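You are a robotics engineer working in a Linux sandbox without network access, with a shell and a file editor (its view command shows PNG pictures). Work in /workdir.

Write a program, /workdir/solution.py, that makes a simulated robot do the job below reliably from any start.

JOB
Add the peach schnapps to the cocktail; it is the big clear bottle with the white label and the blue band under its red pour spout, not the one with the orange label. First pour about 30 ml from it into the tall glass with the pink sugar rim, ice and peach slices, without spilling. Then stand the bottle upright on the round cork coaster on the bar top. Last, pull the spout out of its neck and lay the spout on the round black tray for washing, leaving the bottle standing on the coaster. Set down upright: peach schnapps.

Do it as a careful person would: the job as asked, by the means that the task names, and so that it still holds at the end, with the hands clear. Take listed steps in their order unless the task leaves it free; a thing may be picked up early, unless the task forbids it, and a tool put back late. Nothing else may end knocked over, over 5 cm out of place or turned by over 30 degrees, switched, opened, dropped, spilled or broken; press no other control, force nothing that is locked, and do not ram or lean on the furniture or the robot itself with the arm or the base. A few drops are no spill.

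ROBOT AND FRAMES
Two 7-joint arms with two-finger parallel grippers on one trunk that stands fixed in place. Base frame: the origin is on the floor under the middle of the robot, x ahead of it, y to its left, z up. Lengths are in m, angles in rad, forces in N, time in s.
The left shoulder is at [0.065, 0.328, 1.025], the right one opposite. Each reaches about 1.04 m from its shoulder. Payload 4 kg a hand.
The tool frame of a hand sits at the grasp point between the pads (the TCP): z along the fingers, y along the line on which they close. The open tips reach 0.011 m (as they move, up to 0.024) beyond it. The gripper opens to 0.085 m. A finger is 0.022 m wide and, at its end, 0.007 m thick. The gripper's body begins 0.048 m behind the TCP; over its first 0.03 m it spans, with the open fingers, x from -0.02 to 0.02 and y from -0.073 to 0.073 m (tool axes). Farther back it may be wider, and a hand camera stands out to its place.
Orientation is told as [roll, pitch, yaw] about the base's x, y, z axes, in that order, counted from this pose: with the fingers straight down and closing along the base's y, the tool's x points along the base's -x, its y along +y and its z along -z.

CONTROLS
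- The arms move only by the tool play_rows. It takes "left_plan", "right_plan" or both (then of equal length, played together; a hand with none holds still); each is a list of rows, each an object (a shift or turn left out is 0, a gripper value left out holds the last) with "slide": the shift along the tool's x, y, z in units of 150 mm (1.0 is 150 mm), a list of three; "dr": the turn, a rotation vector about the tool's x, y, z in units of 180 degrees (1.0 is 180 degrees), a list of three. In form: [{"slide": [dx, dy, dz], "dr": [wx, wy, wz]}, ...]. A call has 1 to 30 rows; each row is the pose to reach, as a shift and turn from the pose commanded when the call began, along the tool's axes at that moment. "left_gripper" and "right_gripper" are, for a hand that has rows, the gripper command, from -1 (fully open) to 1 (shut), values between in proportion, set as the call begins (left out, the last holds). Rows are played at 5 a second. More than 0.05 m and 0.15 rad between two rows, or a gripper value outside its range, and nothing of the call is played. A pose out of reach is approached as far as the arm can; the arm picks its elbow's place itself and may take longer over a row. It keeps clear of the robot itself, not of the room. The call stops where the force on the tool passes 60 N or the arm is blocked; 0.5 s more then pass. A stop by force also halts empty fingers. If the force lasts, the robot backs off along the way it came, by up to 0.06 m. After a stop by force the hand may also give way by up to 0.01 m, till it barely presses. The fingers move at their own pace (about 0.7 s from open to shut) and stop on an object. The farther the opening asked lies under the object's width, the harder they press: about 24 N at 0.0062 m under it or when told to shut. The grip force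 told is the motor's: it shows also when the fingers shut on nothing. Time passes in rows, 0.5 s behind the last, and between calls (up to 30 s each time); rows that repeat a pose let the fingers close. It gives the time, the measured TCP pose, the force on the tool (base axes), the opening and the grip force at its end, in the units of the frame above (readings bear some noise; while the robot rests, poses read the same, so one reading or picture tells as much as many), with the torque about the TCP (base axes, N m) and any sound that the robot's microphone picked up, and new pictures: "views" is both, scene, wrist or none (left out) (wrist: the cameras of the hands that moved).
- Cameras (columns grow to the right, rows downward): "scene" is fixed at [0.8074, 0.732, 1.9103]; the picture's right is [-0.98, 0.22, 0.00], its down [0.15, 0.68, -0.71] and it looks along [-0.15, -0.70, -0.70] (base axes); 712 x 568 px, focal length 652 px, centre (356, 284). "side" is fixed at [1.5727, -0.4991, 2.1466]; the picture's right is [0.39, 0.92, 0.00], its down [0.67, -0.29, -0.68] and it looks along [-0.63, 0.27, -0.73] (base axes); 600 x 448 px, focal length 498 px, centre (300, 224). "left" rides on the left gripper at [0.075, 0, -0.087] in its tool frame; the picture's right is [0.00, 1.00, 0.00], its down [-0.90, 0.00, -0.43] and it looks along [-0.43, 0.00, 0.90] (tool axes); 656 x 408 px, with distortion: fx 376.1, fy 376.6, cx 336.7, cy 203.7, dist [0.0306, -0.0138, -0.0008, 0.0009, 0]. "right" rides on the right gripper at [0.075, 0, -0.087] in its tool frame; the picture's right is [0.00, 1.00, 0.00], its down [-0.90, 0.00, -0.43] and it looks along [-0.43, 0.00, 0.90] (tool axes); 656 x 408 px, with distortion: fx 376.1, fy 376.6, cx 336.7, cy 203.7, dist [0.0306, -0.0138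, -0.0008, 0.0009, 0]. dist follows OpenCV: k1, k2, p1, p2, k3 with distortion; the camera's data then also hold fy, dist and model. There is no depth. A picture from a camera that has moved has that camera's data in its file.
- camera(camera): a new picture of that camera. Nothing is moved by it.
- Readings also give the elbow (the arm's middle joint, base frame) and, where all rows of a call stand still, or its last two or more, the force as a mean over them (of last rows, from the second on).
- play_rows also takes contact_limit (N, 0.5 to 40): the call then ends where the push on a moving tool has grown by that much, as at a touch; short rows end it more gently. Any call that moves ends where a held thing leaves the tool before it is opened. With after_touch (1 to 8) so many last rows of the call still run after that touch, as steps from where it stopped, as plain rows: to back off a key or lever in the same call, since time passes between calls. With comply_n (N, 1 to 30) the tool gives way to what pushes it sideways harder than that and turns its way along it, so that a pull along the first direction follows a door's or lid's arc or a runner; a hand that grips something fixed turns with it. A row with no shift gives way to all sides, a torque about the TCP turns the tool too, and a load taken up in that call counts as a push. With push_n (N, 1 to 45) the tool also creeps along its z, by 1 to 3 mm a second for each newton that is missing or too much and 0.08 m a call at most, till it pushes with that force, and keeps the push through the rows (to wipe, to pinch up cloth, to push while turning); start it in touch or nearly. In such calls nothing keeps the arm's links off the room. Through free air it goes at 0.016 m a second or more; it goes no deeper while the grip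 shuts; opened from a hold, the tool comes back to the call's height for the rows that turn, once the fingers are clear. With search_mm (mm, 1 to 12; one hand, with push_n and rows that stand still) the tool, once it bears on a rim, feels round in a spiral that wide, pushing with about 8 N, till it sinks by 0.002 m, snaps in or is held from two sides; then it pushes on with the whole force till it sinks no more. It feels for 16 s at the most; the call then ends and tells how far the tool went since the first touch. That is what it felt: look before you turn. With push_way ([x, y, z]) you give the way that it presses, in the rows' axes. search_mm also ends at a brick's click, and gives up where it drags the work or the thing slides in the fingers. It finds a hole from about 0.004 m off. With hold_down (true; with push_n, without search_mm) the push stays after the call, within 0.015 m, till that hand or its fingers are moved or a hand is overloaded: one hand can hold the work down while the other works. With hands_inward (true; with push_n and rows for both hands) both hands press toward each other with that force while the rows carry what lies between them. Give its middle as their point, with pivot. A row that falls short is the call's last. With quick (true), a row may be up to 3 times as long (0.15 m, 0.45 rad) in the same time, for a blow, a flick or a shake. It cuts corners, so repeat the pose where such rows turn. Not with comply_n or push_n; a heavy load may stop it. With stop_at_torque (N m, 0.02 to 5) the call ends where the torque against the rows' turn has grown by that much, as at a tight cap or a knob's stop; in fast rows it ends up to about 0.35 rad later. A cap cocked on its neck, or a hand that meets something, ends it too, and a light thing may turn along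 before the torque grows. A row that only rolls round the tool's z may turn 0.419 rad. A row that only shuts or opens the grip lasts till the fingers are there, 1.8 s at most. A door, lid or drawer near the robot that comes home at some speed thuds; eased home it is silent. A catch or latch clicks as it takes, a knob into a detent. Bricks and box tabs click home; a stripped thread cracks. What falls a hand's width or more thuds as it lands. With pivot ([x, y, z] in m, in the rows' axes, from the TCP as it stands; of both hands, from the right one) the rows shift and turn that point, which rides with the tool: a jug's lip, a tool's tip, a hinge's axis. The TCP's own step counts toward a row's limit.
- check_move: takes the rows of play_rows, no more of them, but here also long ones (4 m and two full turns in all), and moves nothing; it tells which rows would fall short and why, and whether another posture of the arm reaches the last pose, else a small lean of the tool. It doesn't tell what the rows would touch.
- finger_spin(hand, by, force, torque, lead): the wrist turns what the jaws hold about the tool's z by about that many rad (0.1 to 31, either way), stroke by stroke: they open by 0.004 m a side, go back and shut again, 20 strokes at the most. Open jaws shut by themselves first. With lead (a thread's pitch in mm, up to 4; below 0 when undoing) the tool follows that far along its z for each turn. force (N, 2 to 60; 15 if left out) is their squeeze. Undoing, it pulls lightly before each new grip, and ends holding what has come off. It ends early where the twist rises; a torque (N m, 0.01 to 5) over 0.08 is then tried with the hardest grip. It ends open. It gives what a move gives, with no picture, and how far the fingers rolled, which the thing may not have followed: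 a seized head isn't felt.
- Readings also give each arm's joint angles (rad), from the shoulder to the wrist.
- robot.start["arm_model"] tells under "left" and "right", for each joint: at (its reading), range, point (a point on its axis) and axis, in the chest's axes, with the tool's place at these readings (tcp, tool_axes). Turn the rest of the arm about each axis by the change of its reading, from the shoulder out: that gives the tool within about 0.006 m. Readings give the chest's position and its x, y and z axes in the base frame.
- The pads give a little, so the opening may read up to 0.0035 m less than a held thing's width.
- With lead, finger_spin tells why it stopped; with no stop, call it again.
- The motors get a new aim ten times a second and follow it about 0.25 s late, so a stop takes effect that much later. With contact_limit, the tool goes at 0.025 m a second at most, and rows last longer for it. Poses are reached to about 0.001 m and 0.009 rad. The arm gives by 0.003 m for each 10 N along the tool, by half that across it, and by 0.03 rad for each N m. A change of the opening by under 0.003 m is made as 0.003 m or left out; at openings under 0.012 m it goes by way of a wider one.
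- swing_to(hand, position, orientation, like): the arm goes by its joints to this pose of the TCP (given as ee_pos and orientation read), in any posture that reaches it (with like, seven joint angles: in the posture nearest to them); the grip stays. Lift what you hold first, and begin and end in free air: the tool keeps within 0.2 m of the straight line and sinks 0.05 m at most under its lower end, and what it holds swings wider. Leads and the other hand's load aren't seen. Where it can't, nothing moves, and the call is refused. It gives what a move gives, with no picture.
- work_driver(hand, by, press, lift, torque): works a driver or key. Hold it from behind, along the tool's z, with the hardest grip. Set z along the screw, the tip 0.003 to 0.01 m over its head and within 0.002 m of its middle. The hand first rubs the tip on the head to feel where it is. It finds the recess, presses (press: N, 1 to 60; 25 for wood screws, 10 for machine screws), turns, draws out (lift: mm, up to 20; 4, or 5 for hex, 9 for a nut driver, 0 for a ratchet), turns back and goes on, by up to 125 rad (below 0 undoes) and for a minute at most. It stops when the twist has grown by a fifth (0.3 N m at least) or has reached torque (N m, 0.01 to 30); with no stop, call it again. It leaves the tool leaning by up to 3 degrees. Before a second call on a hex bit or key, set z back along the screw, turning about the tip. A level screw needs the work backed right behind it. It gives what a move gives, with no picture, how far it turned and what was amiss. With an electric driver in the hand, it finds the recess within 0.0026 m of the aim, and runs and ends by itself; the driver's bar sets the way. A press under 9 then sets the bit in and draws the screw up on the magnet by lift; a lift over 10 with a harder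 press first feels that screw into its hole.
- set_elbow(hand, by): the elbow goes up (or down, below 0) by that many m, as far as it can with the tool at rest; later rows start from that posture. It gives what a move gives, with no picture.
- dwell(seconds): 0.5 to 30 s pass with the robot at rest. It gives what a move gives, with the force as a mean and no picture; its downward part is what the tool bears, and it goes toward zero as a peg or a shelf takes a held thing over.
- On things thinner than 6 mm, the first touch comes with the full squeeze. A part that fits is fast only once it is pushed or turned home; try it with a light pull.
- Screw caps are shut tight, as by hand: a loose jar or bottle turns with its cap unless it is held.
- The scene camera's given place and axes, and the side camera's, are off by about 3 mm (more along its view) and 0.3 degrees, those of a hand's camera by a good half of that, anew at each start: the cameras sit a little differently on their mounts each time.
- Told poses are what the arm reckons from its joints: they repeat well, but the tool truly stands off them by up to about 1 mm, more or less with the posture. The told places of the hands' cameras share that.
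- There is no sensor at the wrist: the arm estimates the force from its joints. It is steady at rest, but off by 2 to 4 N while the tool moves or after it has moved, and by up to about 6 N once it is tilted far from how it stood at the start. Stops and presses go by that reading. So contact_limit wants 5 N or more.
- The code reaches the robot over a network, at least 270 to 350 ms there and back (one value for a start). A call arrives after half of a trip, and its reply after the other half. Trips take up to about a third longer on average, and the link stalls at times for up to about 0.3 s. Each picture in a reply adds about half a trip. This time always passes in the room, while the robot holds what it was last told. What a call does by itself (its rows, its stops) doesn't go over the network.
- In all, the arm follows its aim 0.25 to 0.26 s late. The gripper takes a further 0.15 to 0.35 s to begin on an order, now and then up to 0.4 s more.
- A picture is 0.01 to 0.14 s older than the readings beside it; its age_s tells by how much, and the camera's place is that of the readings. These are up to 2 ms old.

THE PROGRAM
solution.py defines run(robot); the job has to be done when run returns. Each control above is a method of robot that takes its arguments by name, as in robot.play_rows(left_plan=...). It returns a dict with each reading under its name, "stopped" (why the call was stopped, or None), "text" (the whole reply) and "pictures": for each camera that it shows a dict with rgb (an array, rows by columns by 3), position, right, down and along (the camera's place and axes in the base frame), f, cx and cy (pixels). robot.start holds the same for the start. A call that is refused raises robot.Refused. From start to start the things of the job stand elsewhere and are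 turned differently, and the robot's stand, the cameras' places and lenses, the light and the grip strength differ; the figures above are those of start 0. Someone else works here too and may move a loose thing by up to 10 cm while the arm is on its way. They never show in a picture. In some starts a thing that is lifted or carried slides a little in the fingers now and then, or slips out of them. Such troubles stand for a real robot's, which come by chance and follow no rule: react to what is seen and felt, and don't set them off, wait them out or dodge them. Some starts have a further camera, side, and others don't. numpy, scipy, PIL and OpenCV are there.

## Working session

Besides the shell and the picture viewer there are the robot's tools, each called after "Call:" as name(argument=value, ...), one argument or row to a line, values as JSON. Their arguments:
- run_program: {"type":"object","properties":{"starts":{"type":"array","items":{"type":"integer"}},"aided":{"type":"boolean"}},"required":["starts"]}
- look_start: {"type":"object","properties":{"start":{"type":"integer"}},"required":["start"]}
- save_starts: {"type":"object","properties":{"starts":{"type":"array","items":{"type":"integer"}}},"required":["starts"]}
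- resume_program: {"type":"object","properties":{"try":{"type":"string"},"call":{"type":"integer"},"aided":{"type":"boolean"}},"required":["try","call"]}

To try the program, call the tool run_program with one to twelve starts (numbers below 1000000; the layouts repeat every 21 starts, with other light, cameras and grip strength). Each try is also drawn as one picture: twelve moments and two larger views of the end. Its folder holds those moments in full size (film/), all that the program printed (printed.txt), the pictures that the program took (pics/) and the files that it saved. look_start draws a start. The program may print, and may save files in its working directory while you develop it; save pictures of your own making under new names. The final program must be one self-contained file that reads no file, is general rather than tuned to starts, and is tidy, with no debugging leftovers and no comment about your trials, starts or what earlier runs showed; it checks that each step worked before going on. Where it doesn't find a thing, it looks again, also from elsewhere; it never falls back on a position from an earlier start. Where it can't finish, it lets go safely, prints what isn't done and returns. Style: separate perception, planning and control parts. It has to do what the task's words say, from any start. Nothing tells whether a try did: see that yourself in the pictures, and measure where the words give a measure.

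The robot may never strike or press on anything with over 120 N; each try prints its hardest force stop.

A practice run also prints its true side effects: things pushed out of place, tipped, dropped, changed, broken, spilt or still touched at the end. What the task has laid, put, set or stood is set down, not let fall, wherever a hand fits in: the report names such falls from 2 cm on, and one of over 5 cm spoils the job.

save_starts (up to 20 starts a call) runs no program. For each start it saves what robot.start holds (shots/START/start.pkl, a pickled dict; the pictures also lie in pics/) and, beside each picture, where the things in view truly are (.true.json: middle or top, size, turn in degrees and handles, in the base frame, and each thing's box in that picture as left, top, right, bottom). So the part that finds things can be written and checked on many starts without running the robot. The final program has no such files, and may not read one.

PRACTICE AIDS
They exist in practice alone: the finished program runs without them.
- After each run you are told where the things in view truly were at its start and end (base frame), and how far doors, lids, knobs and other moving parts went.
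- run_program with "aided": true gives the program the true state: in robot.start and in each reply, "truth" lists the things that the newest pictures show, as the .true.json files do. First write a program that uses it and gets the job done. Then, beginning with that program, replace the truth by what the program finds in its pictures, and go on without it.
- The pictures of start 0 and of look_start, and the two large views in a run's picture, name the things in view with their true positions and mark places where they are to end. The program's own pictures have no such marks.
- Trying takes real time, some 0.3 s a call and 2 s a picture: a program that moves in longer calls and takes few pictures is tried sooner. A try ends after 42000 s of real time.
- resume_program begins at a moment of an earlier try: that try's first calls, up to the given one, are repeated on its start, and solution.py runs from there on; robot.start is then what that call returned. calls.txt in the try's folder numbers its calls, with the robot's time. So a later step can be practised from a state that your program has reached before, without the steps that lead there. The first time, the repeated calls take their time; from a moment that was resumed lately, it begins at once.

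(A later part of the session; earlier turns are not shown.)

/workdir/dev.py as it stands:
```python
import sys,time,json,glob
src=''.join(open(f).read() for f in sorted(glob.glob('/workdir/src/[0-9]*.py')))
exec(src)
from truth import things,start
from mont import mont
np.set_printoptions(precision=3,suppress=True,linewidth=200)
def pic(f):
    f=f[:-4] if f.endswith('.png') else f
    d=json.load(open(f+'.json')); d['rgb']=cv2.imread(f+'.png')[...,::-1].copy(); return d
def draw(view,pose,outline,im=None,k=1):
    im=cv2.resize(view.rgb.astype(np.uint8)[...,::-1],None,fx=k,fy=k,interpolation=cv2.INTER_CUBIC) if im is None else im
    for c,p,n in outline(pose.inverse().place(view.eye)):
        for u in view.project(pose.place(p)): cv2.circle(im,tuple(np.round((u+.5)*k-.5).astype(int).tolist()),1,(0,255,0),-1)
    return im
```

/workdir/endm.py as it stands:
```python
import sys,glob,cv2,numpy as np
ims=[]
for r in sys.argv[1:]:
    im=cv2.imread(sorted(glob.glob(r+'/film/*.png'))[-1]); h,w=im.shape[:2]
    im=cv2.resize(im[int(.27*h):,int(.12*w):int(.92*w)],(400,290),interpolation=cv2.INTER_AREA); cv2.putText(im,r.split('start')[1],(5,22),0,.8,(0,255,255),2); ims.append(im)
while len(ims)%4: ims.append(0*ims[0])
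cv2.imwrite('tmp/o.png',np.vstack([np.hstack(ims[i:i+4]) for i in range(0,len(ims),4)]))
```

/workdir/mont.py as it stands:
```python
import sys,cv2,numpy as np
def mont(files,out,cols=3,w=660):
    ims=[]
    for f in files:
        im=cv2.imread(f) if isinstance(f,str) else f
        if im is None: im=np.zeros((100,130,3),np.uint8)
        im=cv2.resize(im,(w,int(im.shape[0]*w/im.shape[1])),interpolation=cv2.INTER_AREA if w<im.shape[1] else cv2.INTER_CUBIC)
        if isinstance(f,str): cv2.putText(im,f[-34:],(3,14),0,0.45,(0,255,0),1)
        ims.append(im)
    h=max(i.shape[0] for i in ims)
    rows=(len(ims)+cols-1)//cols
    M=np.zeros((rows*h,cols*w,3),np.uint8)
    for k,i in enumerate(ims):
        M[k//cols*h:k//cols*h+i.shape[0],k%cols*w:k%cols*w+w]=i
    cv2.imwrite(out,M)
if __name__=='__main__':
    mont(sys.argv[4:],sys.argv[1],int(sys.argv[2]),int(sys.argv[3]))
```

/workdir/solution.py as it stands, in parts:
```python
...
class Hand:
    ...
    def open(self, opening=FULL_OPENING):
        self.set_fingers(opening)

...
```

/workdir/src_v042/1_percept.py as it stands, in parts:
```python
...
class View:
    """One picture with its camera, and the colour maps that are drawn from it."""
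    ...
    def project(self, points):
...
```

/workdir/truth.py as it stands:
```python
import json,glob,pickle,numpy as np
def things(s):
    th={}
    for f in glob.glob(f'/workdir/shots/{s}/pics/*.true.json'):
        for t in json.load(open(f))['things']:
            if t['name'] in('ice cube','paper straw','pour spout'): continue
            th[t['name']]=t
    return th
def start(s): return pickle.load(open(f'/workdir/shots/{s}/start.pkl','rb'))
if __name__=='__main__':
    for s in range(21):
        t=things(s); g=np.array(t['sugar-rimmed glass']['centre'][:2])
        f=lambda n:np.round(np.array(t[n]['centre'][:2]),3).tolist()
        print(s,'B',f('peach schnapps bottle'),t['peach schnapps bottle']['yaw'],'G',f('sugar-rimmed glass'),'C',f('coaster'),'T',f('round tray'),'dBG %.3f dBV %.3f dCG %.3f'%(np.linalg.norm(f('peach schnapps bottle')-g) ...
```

Call:
run_program(
  starts=[117,139,119,120,121,122,123,124,272,126,127,128],
)

```text
start 117: the program ran to its end; ended at 214 s after 115 calls; force stops 0; side effects: none; picture: runs/042_start117/film.png
truly, at the start (base frame, m): peach schnapps bottle middle [0.441, -0.228, 1.091], turned 67.0 degrees; sugar-rimmed glass middle [0.644, 0.038, 1.058], turned 90.0 degrees; coaster middle [0.459, 0.172, 0.948], turned 113.0 degrees; round tray middle [0.88, 0.04, 0.957], turned 90.0 degrees; pour spout middle [0.441, -0.228, 1.252], turned 67.0 degrees; peach vodka bottle middle [0.66, -0.318, 1.088], turned 114.0 degrees; pour spout middle [0.66, -0.318, 1.246], turned 114.0 degrees; ice cube middle [0.672, 0.462, 0.995], turned 94.0 degrees; ice cube middle [0.714, 0.437, 0.993], turned 106.0 degrees; ice cube middle [0.704, 0.467, 0.994], turned -135.0 degrees; ice cube middle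 [0.691, 0.501, 0.993], turned 103.0 degrees; ice cube middle [0.624, 0.043, 1.14], turned 84.0 degrees; ice cube middle [0.735, 0.41, 1.012], turned 84.0 degrees; ice cube middle [0.637, 0.051, 1.166], turned 97.0 degrees; ice cube middle [0.654, 0.053, 1.139], turned 84.0 degrees; ice bucket middle [0.735, 0.46, 1.005], turned 90.0 degrees
truly, at the end (base frame, m): peach schnapps bottle middle [0.458, 0.173, 1.097], turned 19.0 degrees; sugar-rimmed glass middle [0.644, 0.038, 1.058], turned 90.0 degrees; coaster middle [0.459, 0.172, 0.948], turned 113.0 degrees; round tray middle [0.88, 0.04, 0.957], turned 90.0 degrees; ice cube middle [0.637, 0.051, 1.166], turned 97.0 degrees; ice cube middle [0.624, 0.043, 1.139], turned 84.0 degrees; ice cube middle [0.654, 0.053, 1.138], turned 85.0 degrees; ice cube middle [0.651, 0.024, 1.138], turned 88.0 degrees; ice cube middle [0.735, 0.41, 1.012], turned 84.0 degrees; ice cube middle [0.672, 0.462, 0.995], turned 94.0 degrees; plain tall glass middle [0.83, 0.285, 1.058], turned 90.0 degrees; ice cube middle [0.772, 0.406, 1.015], turned 123.0 degrees; ice cube middle [0.714, 0.437, 0.993], turned 106.0 degrees
truly, parts that move: scored flap turns from 0 (shut) to 80 (open) degrees: 0 at the start, 0 to 0 on the way, 0 at the end; ring pull turns from 0 (shut) to 85 (open) degrees: -0 at the start, -0 to -0 on the way, -0 at the end
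A rough reading of the held bottle's level gives 36 ml poured.
Done: the schnapps is poured, the bottle stands on the coaster, the spout lies on the tray.

start 139: the program ran to its end; ended at 215 s after 109 calls; force stops 0; side effects: none; picture: runs/042_start139/film.png
truly, at the start (base frame, m): peach schnapps bottle middle [0.629, -0.179, 1.091], turned -171.0 degrees; sugar-rimmed glass middle [0.694, -0.062, 1.058], turned 90.0 degrees; coaster middle [0.508, 0.039, 0.948], turned -128.0 degrees; round tray middle [0.93, -0.06, 0.957], turned 90.0 degrees; pour spout middle [0.629, -0.179, 1.252], turned -171.0 degrees; peach vodka bottle middle [0.71, -0.418, 1.088], turned 114.0 degrees; pour spout middle [0.71, -0.418, 1.246], turned 114.0 degrees; ice cube middle [0.722, 0.362, 0.995], turned 94.0 degrees; ice cube middle [0.741, 0.401, 0.993], turned 103.0 degrees; ice cube middle [0.754, 0.367, 0.994], turned -135.0 degrees; ice cube middle [0.674, -0.057, 1.14], turned 84.0 degrees; ice cube middle [0.764, 0.337, 0.993], turned 106.0 degrees; paper straw middle [0.728, 0.538, 1.053], turned -132.0 degrees; ice cube middle [0.701, -0.076, 1.139], turned 88.0 degrees; ice cube middle [0.687, -0.049, 1.166], turned 97.0 degrees; ice cube middle [0.785, 0.31, 1.012], turned 84.0 degrees
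truly, at the end (base frame, m): peach schnapps bottle middle [0.51, 0.038, 1.097], turned 31.0 degrees; sugar-rimmed glass middle [0.694, -0.062, 1.058], turned 90.0 degrees; coaster middle [0.508, 0.038, 0.948], turned -128.0 degrees; round tray middle [0.93, -0.06, 0.957], turned 90.0 degrees; ice cube middle [0.687, -0.049, 1.166], turned 97.0 degrees; ice cube middle [0.704, -0.047, 1.138], turned 84.0 degrees; ice cube middle [0.674, -0.057, 1.139], turned 84.0 degrees; ice cube middle [0.785, 0.31, 1.012], turned 84.0 degrees; ice cube middle [0.822, 0.306, 1.015], turned 123.0 degrees; ice cube middle [0.701, -0.076, 1.138], turned 88.0 degrees; ice cube middle [0.722, 0.362, 0.995], turned 94.0 degrees; ice cube middle [0.764, 0.337, 0.993], turned 106.0 degrees; plain tall glass middle [0.88, 0.185, 1.058], turned 90.0 degrees; ice cube middle [0.79, 0.374, 1.006], turned 156.0 degrees; ice cube middle [0.754, 0.367, 0.994], turned -135.0 degrees; ice cube middle [0.846, 0.34, 1.015], turned 98.0 degrees
truly, parts that move: scored flap turns from 0 (shut) to 80 (open) degrees: 0 at the start, 0 to 0 on the way, 0 at the end; ring pull turns from 0 (shut) to 85 (open) degrees: -0 at the start, -0 to -0 on the way, -0 at the end
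A rough reading of the held bottle's level gives 33 ml poured.
Done: the schnapps is poured, the bottle stands on the coaster, the spout lies on the tray.

start 119: the program ran to its end; ended at 167 s after 88 calls; force stops 0; side effects: none; picture: runs/042_start119/film.png
truly, at the start (base frame, m): peach schnapps bottle middle [0.46, -0.145, 1.091], turned 43.0 degrees; sugar-rimmed glass middle [0.644, -0.012, 1.058], turned 90.0 degrees; coaster middle [0.473, 0.054, 0.948], turned -60.0 degrees; round tray middle [0.88, -0.01, 0.957], turned 90.0 degrees; pour spout middle [0.46, -0.145, 1.252], turned 43.0 degrees; peach vodka bottle middle [0.66, -0.368, 1.088], turned 114.0 degrees; pour spout middle [0.66, -0.368, 1.246], turned 114.0 degrees; ice cube middle [0.672, 0.412, 0.995], turned 94.0 degrees; ice cube middle [0.691, 0.451, 0.993], turned 103.0 degrees; ice cube middle [0.704, 0.417, 0.994], turned -135.0 degrees; ice cube middle [0.714, 0.387, 0.993], turned 106.0 degrees; ice cube middle [0.725, 0.446, 0.989], turned 149.0 degrees; ice bucket middle [0.735, 0.41, 1.005], turned 90.0 degrees; ice cube middle [0.74, 0.424, 1.006], turned 156.0 degrees; paper straw middle [0.678, 0.588, 1.053], turned -132.0 degrees; paper straw middle [0.672, 0.599, 1.053], turned -165.0 degrees
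truly, at the end (base frame, m): peach schnapps bottle middle [0.473, 0.056, 1.097], turned -3.0 degrees; sugar-rimmed glass middle [0.644, -0.012, 1.058], turned 90.0 degrees; coaster middle [0.473, 0.054, 0.948], turned -60.0 degrees; round tray middle [0.88, -0.01, 0.957], turned 90.0 degrees; ice cube middle [0.637, 0.001, 1.166], turned 97.0 degrees; ice cube middle [0.624, -0.007, 1.139], turned 84.0 degrees; ice cube middle [0.654, 0.003, 1.138], turned 85.0 degrees; ice cube middle [0.651, -0.026, 1.138], turned 88.0 degrees; pour spout middle [0.66, -0.368, 1.246], turned 114.0 degrees; ice cube middle [0.685, 0.366, 1.001], turned 48.0 degrees; ice cube middle [0.711, 0.353, 0.992], turned 108.0 degrees; ice cube middle [0.672, 0.412, 0.995], turned 94.0 degrees; plain tall glass middle [0.83, 0.235, 1.058], turned 90.0 degrees
truly, parts that move: scored flap turns from 0 (shut) to 80 (open) degrees: 0 at the start, 0 to 0 on the way, 0 at the end; ring pull turns from 0 (shut) to 85 (open) degrees: -0 at the start, -0 to -0 on the way, -0 at the end
A rough reading of the held bottle's level gives 28 ml poured.
Done: the schnapps is poured, the bottle stands on the coaster, the spout lies on the tray.

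start 120: the program ran to its end; ended at 190 s after 93 calls; force stops 0; side effects: none; picture: runs/042_start120/film.png
truly, at the start (base frame, m): peach schnapps bottle middle [0.602, -0.262, 1.091], turned 17.0 degrees; sugar-rimmed glass middle [0.694, -0.062, 1.058], turned 90.0 degrees; coaster middle [0.645, 0.167, 0.948], turned -11.0 degrees; round tray middle [0.93, -0.06, 0.957], turned 90.0 degrees; pour spout middle [0.602, -0.262, 1.252], turned 17.0 degrees; peach vodka bottle middle [0.71, -0.418, 1.088], turned 114.0 degrees; pour spout middle [0.71, -0.418, 1.246], turned 114.0 degrees; ice cube middle [0.722, 0.362, 0.995], turned 94.0 degrees; ice cube middle [0.735, 0.316, 1.001], turned 48.0 degrees; ice cube middle [0.731, 0.33, 0.976], turned 106.0 degrees; ice cube middle [0.741, 0.401, 0.993], turned 103.0 degrees; ice cube middle [0.735, 0.392, 0.965], turned 69.0 degrees; ice cube middle [0.754, 0.367, 0.994], turned -135.0 degrees; ice cube middle [0.761, 0.303, 0.992], turned 108.0 degrees; ice cube middle [0.764, 0.337, 0.993], turned 106.0 degrees; paper straw middle [0.722, 0.549, 1.053], turned -165.0 degrees
truly, at the end (base frame, m): peach schnapps bottle middle [0.64, 0.166, 1.097], turned 33.0 degrees; sugar-rimmed glass middle [0.694, -0.062, 1.058], turned 90.0 degrees; coaster middle [0.644, 0.166, 0.948], turned -12.0 degrees; round tray middle [0.93, -0.06, 0.957], turned 90.0 degrees; ice cube middle [0.687, -0.049, 1.166], turned 97.0 degrees; ice cube middle [0.674, -0.057, 1.139], turned 84.0 degrees; ice cube middle [0.701, -0.076, 1.138], turned 88.0 degrees; ice cube middle [0.704, -0.047, 1.138], turned 85.0 degrees; ice cube middle [0.735, 0.316, 1.001], turned 48.0 degrees; ice cube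 middle [0.785, 0.31, 1.012], turned 84.0 degrees; ice cube middle [0.761, 0.303, 0.992], turned 108.0 degrees; pour spout middle [0.71, -0.418, 1.246], turned 114.0 degrees; ice cube middle [0.722, 0.362, 0.995], turned 94.0 degrees; plain tall glass middle [0.88, 0.185, 1.058], turned 90.0 degrees; ice cube middle [0.822, 0.306, 1.015], turned 123.0 degrees
truly, parts that move: scored flap turns from 0 (shut) to 80 (open) degrees: 0 at the start, 0 to 0 on the way, 0 at the end; ring pull turns from 0 (shut) to 85 (open) degrees: -0 at the start, -0 to -0 on the way, -0 at the end
A rough reading of the held bottle's level gives 33 ml poured.
Done: the schnapps is poured, the bottle stands on the coaster, the spout lies on the tray.

start 121: the program ran to its end; ended at 169 s after 88 calls; force stops 0; side effects: none; picture: runs/042_start121/film.png
truly, at the start (base frame, m): peach schnapps bottle middle [0.555, -0.137, 1.091], turned 21.0 degrees; sugar-rimmed glass middle [0.694, -0.012, 1.058], turned 90.0 degrees; coaster middle [0.539, 0.065, 0.948], turned -153.0 degrees; round tray middle [0.93, -0.01, 0.957], turned 90.0 degrees; pour spout middle [0.555, -0.137, 1.252], turned 21.0 degrees; peach vodka bottle middle [0.71, -0.368, 1.088], turned 114.0 degrees; pour spout middle [0.71, -0.368, 1.246], turned 114.0 degrees; ice cube middle [0.722, 0.412, 0.995], turned 94.0 degrees; ice cube middle [0.741, 0.451, 0.993], turned 103.0 degrees; ice cube middle [0.754, 0.417, 0.994], turned -135.0 degrees; ice cube middle [0.764, 0.387, 0.993], turned 106.0 degrees; ice bucket middle [0.785, 0.41, 1.005], turned 90.0 degrees; paper straw middle [0.728, 0.588, 1.053], turned -132.0 degrees; ice cube middle [0.79, 0.424, 1.006], turned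 156.0 degrees; ice cube middle [0.674, -0.007, 1.14], turned 84.0 degrees
truly, at the end (base frame, m): peach schnapps bottle middle [0.54, 0.068, 1.097], turned 22.0 degrees; sugar-rimmed glass middle [0.694, -0.012, 1.058], turned 90.0 degrees; coaster middle [0.54, 0.064, 0.948], turned -153.0 degrees; round tray middle [0.93, -0.01, 0.957], turned 90.0 degrees; ice cube middle [0.687, 0.001, 1.166], turned 97.0 degrees; ice cube middle [0.674, -0.007, 1.139], turned 84.0 degrees; ice cube middle [0.704, 0.003, 1.138], turned 85.0 degrees; ice cube middle [0.701, -0.026, 1.138], turned 88.0 degrees; pour spout middle [0.71, -0.368, 1.246], turned 114.0 degrees; ice cube middle [0.761, 0.353, 0.992], turned 108.0 degrees; ice cube middle [0.722, 0.412, 0.995], turned 94.0 degrees; plain tall glass middle [0.88, 0.235, 1.058], turned 90.0 degrees
truly, parts that move: scored flap turns from 0 (shut) to 80 (open) degrees: 0 at the start, 0 to 0 on the way, 0 at the end; ring pull turns from 0 (shut) to 85 (open) degrees: -0 at the start, -0 to -0 on the way, -0 at the end
A rough reading of the held bottle's level gives 36 ml poured.
Done: the schnapps is poured, the bottle stands on the coaster, the spout lies on the tray.

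start 122: the program ran to its end; ended at 190 s after 98 calls; force stops 0; side effects: none; picture: runs/042_start122/film.png
truly, at the start (base frame, m): peach schnapps bottle middle [0.513, -0.11, 1.091], turned -12.0 degrees; sugar-rimmed glass middle [0.644, -0.062, 1.058], turned 90.0 degrees; coaster middle [0.432, 0.144, 0.948], turned 9.0 degrees; round tray middle [0.88, -0.06, 0.957], turned 90.0 degrees; pour spout middle [0.513, -0.11, 1.252], turned -12.0 degrees; peach vodka bottle middle [0.66, -0.418, 1.088], turned 114.0 degrees; pour spout middle [0.66, -0.418, 1.246], turned 114.0 degrees; ice cube middle [0.672, 0.362, 0.995], turned 94.0 degrees; ice cube middle [0.685, 0.316, 1.001], turned 48.0 degrees; ice cube middle [0.691, 0.401, 0.993], turned 103.0 degrees; ice cube middle [0.704, 0.367, 0.994], turned -135.0 degrees; ice cube middle [0.711, 0.303, 0.992], turned 108.0 degrees; ice cube middle [0.714, 0.337, 0.993], turned 106.0 degrees; paper straw middle [0.678, 0.538, 1.053], turned -132.0 degrees; paper straw middle [0.672, 0.549, 1.053], turned -165.0 degrees; ice cube middle [0.651, -0.076, 1.139], turned 88.0 degrees
truly, at the end (base frame, m): peach schnapps bottle middle [0.434, 0.144, 1.097], turned -10.0 degrees; sugar-rimmed glass middle [0.644, -0.062, 1.058], turned 90.0 degrees; coaster middle [0.433, 0.144, 0.948], turned 9.0 degrees; round tray middle [0.88, -0.06, 0.957], turned 90.0 degrees; ice cube middle [0.637, -0.049, 1.166], turned 97.0 degrees; ice cube middle [0.654, -0.047, 1.138], turned 85.0 degrees; ice cube middle [0.651, -0.076, 1.138], turned 88.0 degrees; ice cube middle [0.685, 0.316, 1.001], turned 48.0 degrees; ice cube middle [0.735, 0.31, 1.012], turned 84.0 degrees; ice cube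 middle [0.711, 0.303, 0.992], turned 108.0 degrees; ice cube middle [0.672, 0.362, 0.995], turned 94.0 degrees; plain tall glass middle [0.83, 0.185, 1.058], turned 90.0 degrees; ice cube middle [0.772, 0.306, 1.015], turned 123.0 degrees
truly, parts that move: scored flap turns from 0 (shut) to 80 (open) degrees: 0 at the start, 0 to 0 on the way, 0 at the end; ring pull turns from 0 (shut) to 85 (open) degrees: -0 at the start, -0 to -0 on the way, -0 at the end
A rough reading of the held bottle's level gives 30 ml poured.
Done: the schnapps is poured, the bottle stands on the coaster, the spout lies on the tray.

start 123: the program ran to its end; ended at 199 s after 101 calls; force stops 0; side effects: none; picture: runs/042_start123/film.png
truly, at the start (base frame, m): peach schnapps bottle middle [0.574, -0.151, 1.091], turned 100.0 degrees; sugar-rimmed glass middle [0.694, -0.062, 1.058], turned 90.0 degrees; coaster middle [0.551, -0.026, 0.948], turned -8.0 degrees; round tray middle [0.93, -0.06, 0.957], turned 90.0 degrees; pour spout middle [0.574, -0.151, 1.252], turned 100.0 degrees; peach vodka bottle middle [0.71, -0.418, 1.088], turned 114.0 degrees; pour spout middle [0.71, -0.418, 1.246], turned 114.0 degrees; ice cube middle [0.722, 0.362, 0.995], turned 94.0 degrees; ice cube middle [0.741, 0.401, 0.993], turned 103.0 degrees; ice cube middle [0.754, 0.367, 0.994], turned -135.0 degrees; ice cube middle [0.674, -0.057, 1.14], turned 84.0 degrees; paper straw middle [0.728, 0.538, 1.053], turned -132.0 degrees; ice cube middle [0.701, -0.076, 1.139], turned 88.0 degrees; ice cube middle [0.687, -0.049, 1.166], turned 97.0 degrees; paper straw middle [0.723, 0.571, 1.053], turned 154.0 degrees; ice bucket middle [0.785, 0.36, 1.005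], turned 90.0 degrees
truly, at the end (base frame, m): peach schnapps bottle middle [0.547, -0.029, 1.097], turned 24.0 degrees; sugar-rimmed glass middle [0.694, -0.062, 1.058], turned 90.0 degrees; coaster middle [0.55, -0.027, 0.948], turned -8.0 degrees; round tray middle [0.93, -0.06, 0.957], turned 90.0 degrees; ice cube middle [0.687, -0.049, 1.166], turned 97.0 degrees; ice cube middle [0.674, -0.057, 1.139], turned 84.0 degrees; ice cube middle [0.704, -0.047, 1.138], turned 84.0 degrees; ice cube middle [0.701, -0.076, 1.138], turned 88.0 degrees; pour spout middle [0.71, -0.418, 1.246], turned 114.0 degrees; ice cube middle [0.785, 0.31, 1.012], turned 84.0 degrees; ice cube middle [0.722, 0.362, 0.995], turned 94.0 degrees; plain tall glass middle [0.88, 0.185, 1.058], turned 90.0 degrees; ice cube middle [0.822, 0.306, 1.015], turned 123.0 degrees
truly, parts that move: scored flap turns from 0 (shut) to 80 (open) degrees: 0 at the start, 0 to 0 on the way, 0 at the end; ring pull turns from 0 (shut) to 85 (open) degrees: -0 at the start, -0 to -0 on the way, -0 at the end
A rough reading of the held bottle's level gives 36 ml poured.
Setback: the right fingers have closed on nothing.
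Done: the schnapps is poured, the bottle stands on the coaster, the spout lies on the tray.

start 124: the program ran to its end; ended at 216 s after 109 calls; force stops 0; side effects: none; picture: runs/042_start124/film.png
truly, at the start (base frame, m): peach schnapps bottle middle [0.539, 0.054, 1.091], turned -86.0 degrees; sugar-rimmed glass middle [0.644, 0.038, 1.058], turned 90.0 degrees; coaster middle [0.412, 0.239, 0.948], turned -163.0 degrees; round tray middle [0.88, 0.04, 0.957], turned 90.0 degrees; peach vodka bottle middle [0.66, -0.318, 1.088], turned 114.0 degrees; pour spout middle [0.66, -0.318, 1.246], turned 114.0 degrees; ice cube middle [0.685, 0.416, 1.001], turned 48.0 degrees; pour spout middle [0.539, 0.054, 1.252], turned -86.0 degrees; ice cube middle [0.672, 0.462, 0.995], turned 94.0 degrees; ice cube middle [0.681, 0.43, 0.976], turned 106.0 degrees; ice cube middle [0.711, 0.403, 0.992], turned 108.0 degrees; ice cube middle [0.714, 0.437, 0.993], turned 106.0 degrees; ice cube middle [0.704, 0.467, 0.994], turned -135.0 degrees; ice cube middle [0.691, 0.501, 0.993], turned 103.0 degrees; ice cube middle [0.735, 0.41, 1.012], turned 84.0 degrees; ice cube middle [0.637, 0.051, 1.166], turned 97.0 degrees
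truly, at the end (base frame, m): peach schnapps bottle middle [0.41, 0.239, 1.097], turned 16.0 degrees; sugar-rimmed glass middle [0.644, 0.038, 1.058], turned 90.0 degrees; coaster middle [0.41, 0.238, 0.948], turned -163.0 degrees; round tray middle [0.88, 0.04, 0.957], turned 90.0 degrees; ice cube middle [0.637, 0.051, 1.166], turned 97.0 degrees; ice cube middle [0.654, 0.053, 1.138], turned 84.0 degrees; ice cube middle [0.651, 0.024, 1.138], turned 88.0 degrees; ice cube middle [0.685, 0.416, 1.001], turned 48.0 degrees; ice cube middle [0.735, 0.41, 1.012], turned 84.0 degrees; ice cube middle [0.711, 0.403, 0.992], turned 108.0 degrees; ice cube middle [0.672, 0.462, 0.995], turned 94.0 degrees; plain tall glass middle [0.83, 0.285, 1.058], turned 90.0 degrees
truly, parts that move: scored flap turns from 0 (shut) to 80 (open) degrees: 0 at the start, 0 to 0 on the way, 0 at the end; ring pull turns from 0 (shut) to 85 (open) degrees: -0 at the start, -0 to -0 on the way, -0 at the end
A rough reading of the standing bottle's level gives 26 ml poured.
Done: the schnapps is poured, the bottle stands on the coaster, the spout lies on the tray.

start 272: the program ran to its end; ended at 186 s after 95 calls; force stops 0; side effects: none; picture: runs/042_start272/film.png
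truly, at the start (base frame, m): peach schnapps bottle middle [0.509, -0.128, 1.091], turned 82.0 degrees; sugar-rimmed glass middle [0.744, -0.012, 1.058], turned 90.0 degrees; coaster middle [0.69, 0.175, 0.948], turned 34.0 degrees; round tray middle [0.99, -0.023, 0.957], turned -179.0 degrees; pour spout middle [0.509, -0.128, 1.252], turned 82.0 degrees; peach vodka bottle middle [0.76, -0.368, 1.088], turned 114.0 degrees; pour spout middle [0.76, -0.368, 1.246], turned 114.0 degrees; ice cube middle [0.772, 0.412, 0.995], turned 94.0 degrees
truly, at the end (base frame, m): peach schnapps bottle middle [0.692, 0.174, 1.097], turned 115.0 degrees; sugar-rimmed glass middle [0.744, -0.012, 1.058], turned 90.0 degrees; coaster middle [0.692, 0.175, 0.948], turned 35.0 degrees; round tray middle [0.99, -0.023, 0.957], turned -178.0 degrees; ice cube middle [0.737, 0.001, 1.166], turned 97.0 degrees; ice cube middle [0.724, -0.007, 1.14], turned 83.0 degrees; ice cube middle [0.751, -0.026, 1.138], turned 88.0 degrees; ice cube middle [0.754, 0.003, 1.138], turned 84.0 degrees; pour spout middle [0.76, -0.368, 1.246], turned 114.0 degrees
truly, parts that move: scored flap turns from 0 (shut) to 80 (open) degrees: 0 at the start, 0 to 0 on the way, 0 at the end; ring pull turns from 0 (shut) to 85 (open) degrees: -0 at the start, -0 to -0 on the way, -0 at the end
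A rough reading of the held bottle's level gives 34 ml poured.
Done: the schnapps is poured, the bottle stands on the coaster, the spout lies on the tray.

start 126: the program ran to its end; ended at 218 s after 112 calls; force stops 0; side effects: none; picture: runs/042_start126/film.png
truly, at the start (base frame, m): peach schnapps bottle middle [0.511, -0.035, 1.091], turned -34.0 degrees; sugar-rimmed glass middle [0.694, -0.012, 1.058], turned 90.0 degrees; coaster middle [0.545, 0.209, 0.948], turned 98.0 degrees; round tray middle [0.983, -0.001, 0.957], turned -90.0 degrees; peach vodka bottle middle [0.71, -0.368, 1.088], turned 114.0 degrees; pour spout middle [0.511, -0.035, 1.252], turned -34.0 degrees; pour spout middle [0.71, -0.368, 1.246], turned 114.0 degrees; ice cube middle [0.722, 0.412, 0.995], turned 94.0 degrees; ice cube middle [0.735, 0.366, 1.001], turned 48.0 degrees; ice cube middle [0.731, 0.38, 0.976], turned 106.0 degrees; ice cube middle [0.741, 0.451, 0.993], turned 103.0 degrees; ice cube middle [0.761, 0.353, 0.992], turned 108.0 degrees; ice cube middle [0.735, 0.442, 0.965], turned 69.0 degrees; ice cube middle [0.754, 0.417, 0.994], turned -135.0 degrees; ice cube middle [0.764, 0.387, 0.993], turned 106.0 degrees; ice cube middle [0.76, 0.389, 0.964], turned 109.0 degrees
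truly, at the end (base frame, m): peach schnapps bottle middle [0.544, 0.211, 1.097], turned 19.0 degrees; sugar-rimmed glass middle [0.694, -0.012, 1.058], turned 90.0 degrees; coaster middle [0.544, 0.207, 0.948], turned 98.0 degrees; round tray middle [0.983, -0.001, 0.957], turned -90.0 degrees; ice cube middle [0.687, 0.001, 1.166], turned 97.0 degrees; ice cube middle [0.704, 0.003, 1.138], turned 84.0 degrees; ice cube middle [0.701, -0.026, 1.138], turned 88.0 degrees; ice cube middle [0.735, 0.366, 1.001], turned 48.0 degrees; ice cube middle [0.785, 0.36, 1.012], turned 84.0 degrees; plain tall glass middle [0.88, 0.235, 1.058], turned 90.0 degrees; ice cube middle [0.761, 0.353, 0.992], turned 108.0 degrees; ice cube middle [0.822, 0.356, 1.015], turned 123.0 degrees; ice cube middle [0.722, 0.412, 0.995], turned 94.0 degrees; ice cube middle [0.764, 0.387, 0.993], turned 106.0 degrees; ice cube middle [0.731, 0.38, 0.976], turned 106.0 degrees; ice cube middle [0.754, 0.417, 0.994], turned -135.0 degrees
truly, parts that move: scored flap turns from 0 (shut) to 80 (open) degrees: 0 at the start, 0 to 0 on the way, 0 at the end; ring pull turns from 0 (shut) to 85 (open) degrees: -0 at the start, -0 to -0 on the way, -0 at the end
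A rough reading of the held bottle's level gives 34 ml poured.
Done: the schnapps is poured, the bottle stands on the coaster, the spout lies on the tray.

start 127: the program ran to its end; ended at 204 s after 100 calls; force stops 0; side effects: none; picture: runs/042_start127/film.png
truly, at the start (base frame, m): peach schnapps bottle middle [0.556, -0.269, 1.091], turned -121.0 degrees; sugar-rimmed glass middle [0.694, -0.062, 1.058], turned 90.0 degrees; coaster middle [0.5, 0.012, 0.948], turned -144.0 degrees; round tray middle [0.93, -0.06, 0.957], turned 90.0 degrees; pour spout middle [0.556, -0.269, 1.252], turned -121.0 degrees; peach vodka bottle middle [0.71, -0.418, 1.088], turned 114.0 degrees; pour spout middle [0.71, -0.418, 1.246], turned 114.0 degrees; ice cube middle [0.722, 0.362, 0.995], turned 94.0 degrees; ice cube middle [0.741, 0.401, 0.993], turned 103.0 degrees; ice cube middle [0.754, 0.367, 0.994], turned -135.0 degrees; ice cube middle [0.674, -0.057, 1.14], turned 84.0 degrees; ice cube middle [0.764, 0.337, 0.993], turned 106.0 degrees; paper straw middle [0.722, 0.549, 1.053], turned -165.0 degrees; paper straw middle [0.728, 0.538, 1.053], turned -132.0 degrees; ice cube middle [0.701, -0.076, 1.139], turned 88.0 degrees; ice cube middle [0.687, -0.049, 1.166], turned 97.0 degrees
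truly, at the end (base frame, m): peach schnapps bottle middle [0.5, 0.015, 1.097], turned 17.0 degrees; sugar-rimmed glass middle [0.694, -0.062, 1.058], turned 90.0 degrees; coaster middle [0.5, 0.011, 0.948], turned -144.0 degrees; round tray middle [0.93, -0.06, 0.957], turned 90.0 degrees; pour spout middle [0.71, -0.418, 1.246], turned 114.0 degrees; ice cube middle [0.687, -0.049, 1.166], turned 97.0 degrees; ice cube middle [0.674, -0.057, 1.139], turned 84.0 degrees; ice cube middle [0.704, -0.047, 1.138], turned 85.0 degrees; ice cube middle [0.701, -0.076, 1.138], turned 88.0 degrees; ice cube middle [0.735, 0.316, 1.001], turned 48.0 degrees; peach vodka bottle middle [0.71, -0.418, 1.088], turned 114.0 degrees; ice cube middle [0.785, 0.31, 1.012], turned 84.0 degrees; ice cube middle [0.761, 0.303, 0.992], turned 108.0 degrees; ice cube middle [0.722, 0.362, 0.995], turned 94.0 degrees; plain tall glass middle [0.88, 0.185, 1.058], turned 90.0 degrees
truly, parts that move: scored flap turns from 0 (shut) to 80 (open) degrees: 0 at the start, 0 to 0 on the way, 0 at the end; ring pull turns from 0 (shut) to 85 (open) degrees: -0 at the start, -0 to -0 on the way, -0 at the end
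A rough reading of the held bottle's level gives 26 ml poured.
Done: the schnapps is poured, the bottle stands on the coaster, the spout lies on the tray.

start 128: the program ran to its end; ended at 177 s after 89 calls; force stops 0; side effects: none; picture: runs/042_start128/film.png
truly, at the start (base frame, m): peach schnapps bottle middle [0.507, -0.093, 1.091], turned 80.0 degrees; sugar-rimmed glass middle [0.744, 0.038, 1.058], turned 90.0 degrees; coaster middle [0.617, 0.168, 0.948], turned -1.0 degrees; round tray middle [1.033, 0.016, 0.957], turned -93.0 degrees; pour spout middle [0.507, -0.093, 1.252], turned 80.0 degrees; peach vodka bottle middle [0.76, -0.318, 1.088], turned 114.0 degrees; pour spout middle [0.76, -0.318, 1.246], turned 114.0 degrees; ice cube middle [0.772, 0.462, 0.995], turned 94.0 degrees; ice cube middle [0.785, 0.416, 1.001], turned 48.0 degrees
truly, at the end (base frame, m): peach schnapps bottle middle [0.613, 0.164, 1.097], turned 49.0 degrees; sugar-rimmed glass middle [0.744, 0.038, 1.058], turned 90.0 degrees; coaster middle [0.616, 0.167, 0.948], turned -1.0 degrees; round tray middle [1.033, 0.016, 0.957], turned -93.0 degrees; ice cube middle [0.737, 0.051, 1.166], turned 97.0 degrees; ice cube middle [0.754, 0.053, 1.138], turned 84.0 degrees; ice cube middle [0.724, 0.043, 1.14], turned 84.0 degrees; ice cube middle [0.751, 0.024, 1.138], turned 88.0 degrees; pour spout middle [0.76, -0.318, 1.246], turned 114.0 degrees; plain tall glass middle [0.93, 0.285, 1.058], turned 90.0 degrees; ice cube middle [0.785, 0.416, 1.001], turned 48.0 degrees; ice cube middle [0.835, 0.41, 1.012], turned 84.0 degrees; ice cube middle [0.814, 0.437, 0.993], turned 106.0 degrees; ice cube middle [0.772, 0.462, 0.995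], turned 94.0 degrees
truly, parts that move: scored flap turns from 0 (shut) to 80 (open) degrees: 0 at the start, 0 to 0 on the way, 0 at the end; ring pull turns from 0 (shut) to 85 (open) degrees: -0 at the start, -0 to -0 on the way, -0 at the end
A rough reading of the held bottle's level gives 25 ml poured.
Done: the schnapps is poured, the bottle stands on the coaster, the spout lies on the tray.
```

```bash
cd /workdir; cmp solution.py final_v042.py && echo same; python3 endm.py runs/042_* && python3 -c "
from PIL import Image; Image.open('tmp/o.png').resize((1280,696)).save('tmp/end042.png')"; for s in 117 126 123; do echo "== $s"; awk 'NR>1{printf "%s ",substr($4,1,2)}' runs/042_start$s/calls.txt; echo; done; tail -24 runs/042_start123/calls.txt | awk '{printf "%s:%s:%s ",$1,$2,$4}'; ls runs/042_start123/film; ls runs/042_start123/pics | grep png | tail -10 | tr '\n' ' '
```

```text
same
== 117
sw se pl sw se ca ca ca pl sw pl pl ca ca pl ca ca pl ca ca pl pl pl dw ca pl pl ca pl pl pl pl pl ca pl pl pl ca pl pl pl pl pl ca pl pl pl ca pl ca pl pl pl pl ca pl ca pl pl pl ca dw ca pl pl pl se pl se pl pl pl pl ca pl pl pl pl ca ca pl pl sw pl pl ca pl pl pl pl ca pl pl pl pl sw pl pl pl ca pl ca pl pl pl pl pl pl ca ca ca ca pl ca 
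== 126
sw se pl sw se ca ca ca pl sw se pl pl ca ca pl ca ca pl ca ca se pl pl pl pl ca ca pl pl pl dw ca pl ca pl ca se pl pl ca pl pl pl pl pl ca pl pl pl ca pl ca pl pl ca pl ca pl pl pl ca dw ca pl pl pl pl pl ca pl pl pl pl ca ca pl pl sw se pl pl ca pl pl pl pl ca pl pl pl pl sw pl pl pl ca pl ca pl pl pl pl pl pl ca ca ca ca pl ca 
== 123
sw se pl sw se ca ca ca pl sw pl pl ca ca pl ca ca pl ca ca pl pl pl dw ca pl ca pl pl ca pl pl pl pl pl ca pl pl pl ca pl ca pl pl pl pl ca pl ca pl pl pl ca dw ca pl pl pl pl pl ca pl pl pl pl ca ca pl pl sw pl pl ca pl pl pl pl ca pl pl pl pl sw pl pl pl ca pl ca pl pl pl pl pl ca ca ca ca pl ca 
78:156.4:play_rows 79:156.8:camera 80:158.7:play_rows 81:160.8:play_rows 82:162.6:play_rows 83:164.3:play_rows 84:169.3:swing_to 85:170.6:play_rows 86:173.8:play_rows 87:176.5:play_rows 88:176.8:camera 89:181.4:play_rows 90:181.8:camera 91:183.9:play_rows 92:185.5:play_rows 93:188.1:play_rows 94:192.2:play_rows 95:193.9:play_rows 96:194.2:camera 97:194.8:camera 98:195.4:camera 99:196.0:camera 100:198.5:play_rows 101:198.8:camera 00_0s.png
01_17s.png
02_41s.png
03_55s.png
04_75s.png
05_87s.png
06_106s.png
07_120s.png
08_145s.png
09_163s.png
10_194s.png
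11_199s.png
086_right.png 093_right.png 099_right.png 110_left.png 112_left.png 120_right.png 121_left.png 122_scene.png 123_side.png 125_right.png 
```

View /workdir/tmp/end042.png

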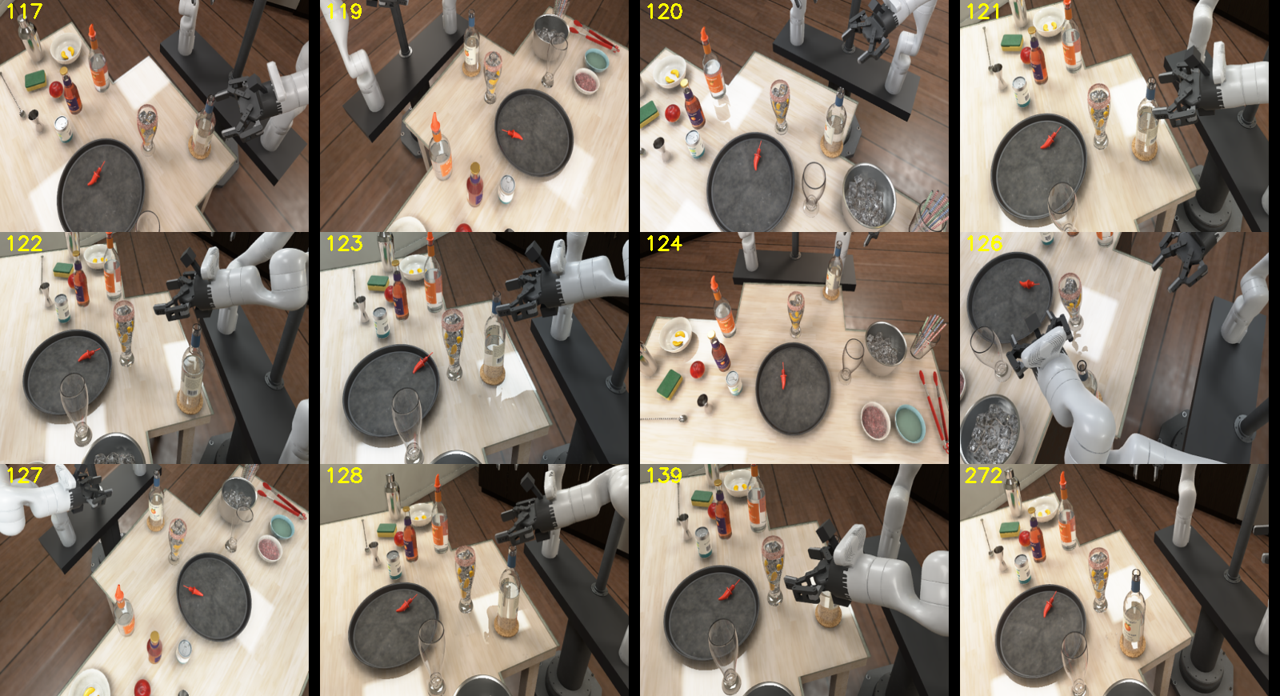

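```bash
cd /workdir && python3 - <<'EOF'
import cv2,numpy as np
out=[]
for f in ('112_left','120_right','121_left','122_scene'):
    im=cv2.imread(f'runs/042_start123/pics/{f}.png')
    exec(open('dev.py').read()) if not out else None
    v=View(pic(f'runs/042_start123/pics/{f}.png')); u=v.project(np.array([0.81,-0.06,0.98])).astype(int)
    p=np.pad(im,((200,200),(200,200),(0,0))); r=70
    out.append(cv2.resize(p[u[1]+200-r:u[1]+200+r,u[0]+200-r:u[0]+200+r],(320,320),interpolation=cv2.INTER_CUBIC))
cv2.imwrite('tmp/o.png',np.hstack(out))
EOF
```

```text
(no output)
```

View /workdir/tmp/o.png

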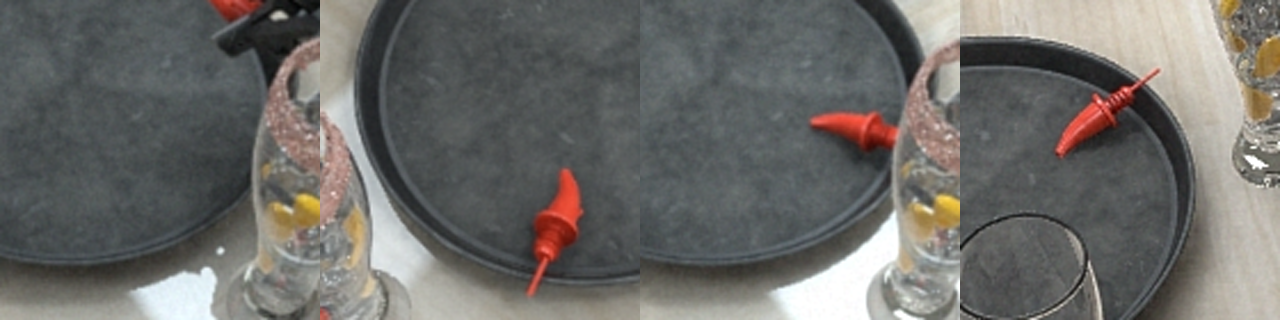

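```bash
cd /workdir; grep -n -i "trial\|debug\|pickle\|imwrite\|start [0-9]\|run [0-9]\|todo\|truth" solution.py | head; grep -c "print(" solution.py; cmp solution.py final_v042.py && echo same
```

```text
10
same
```

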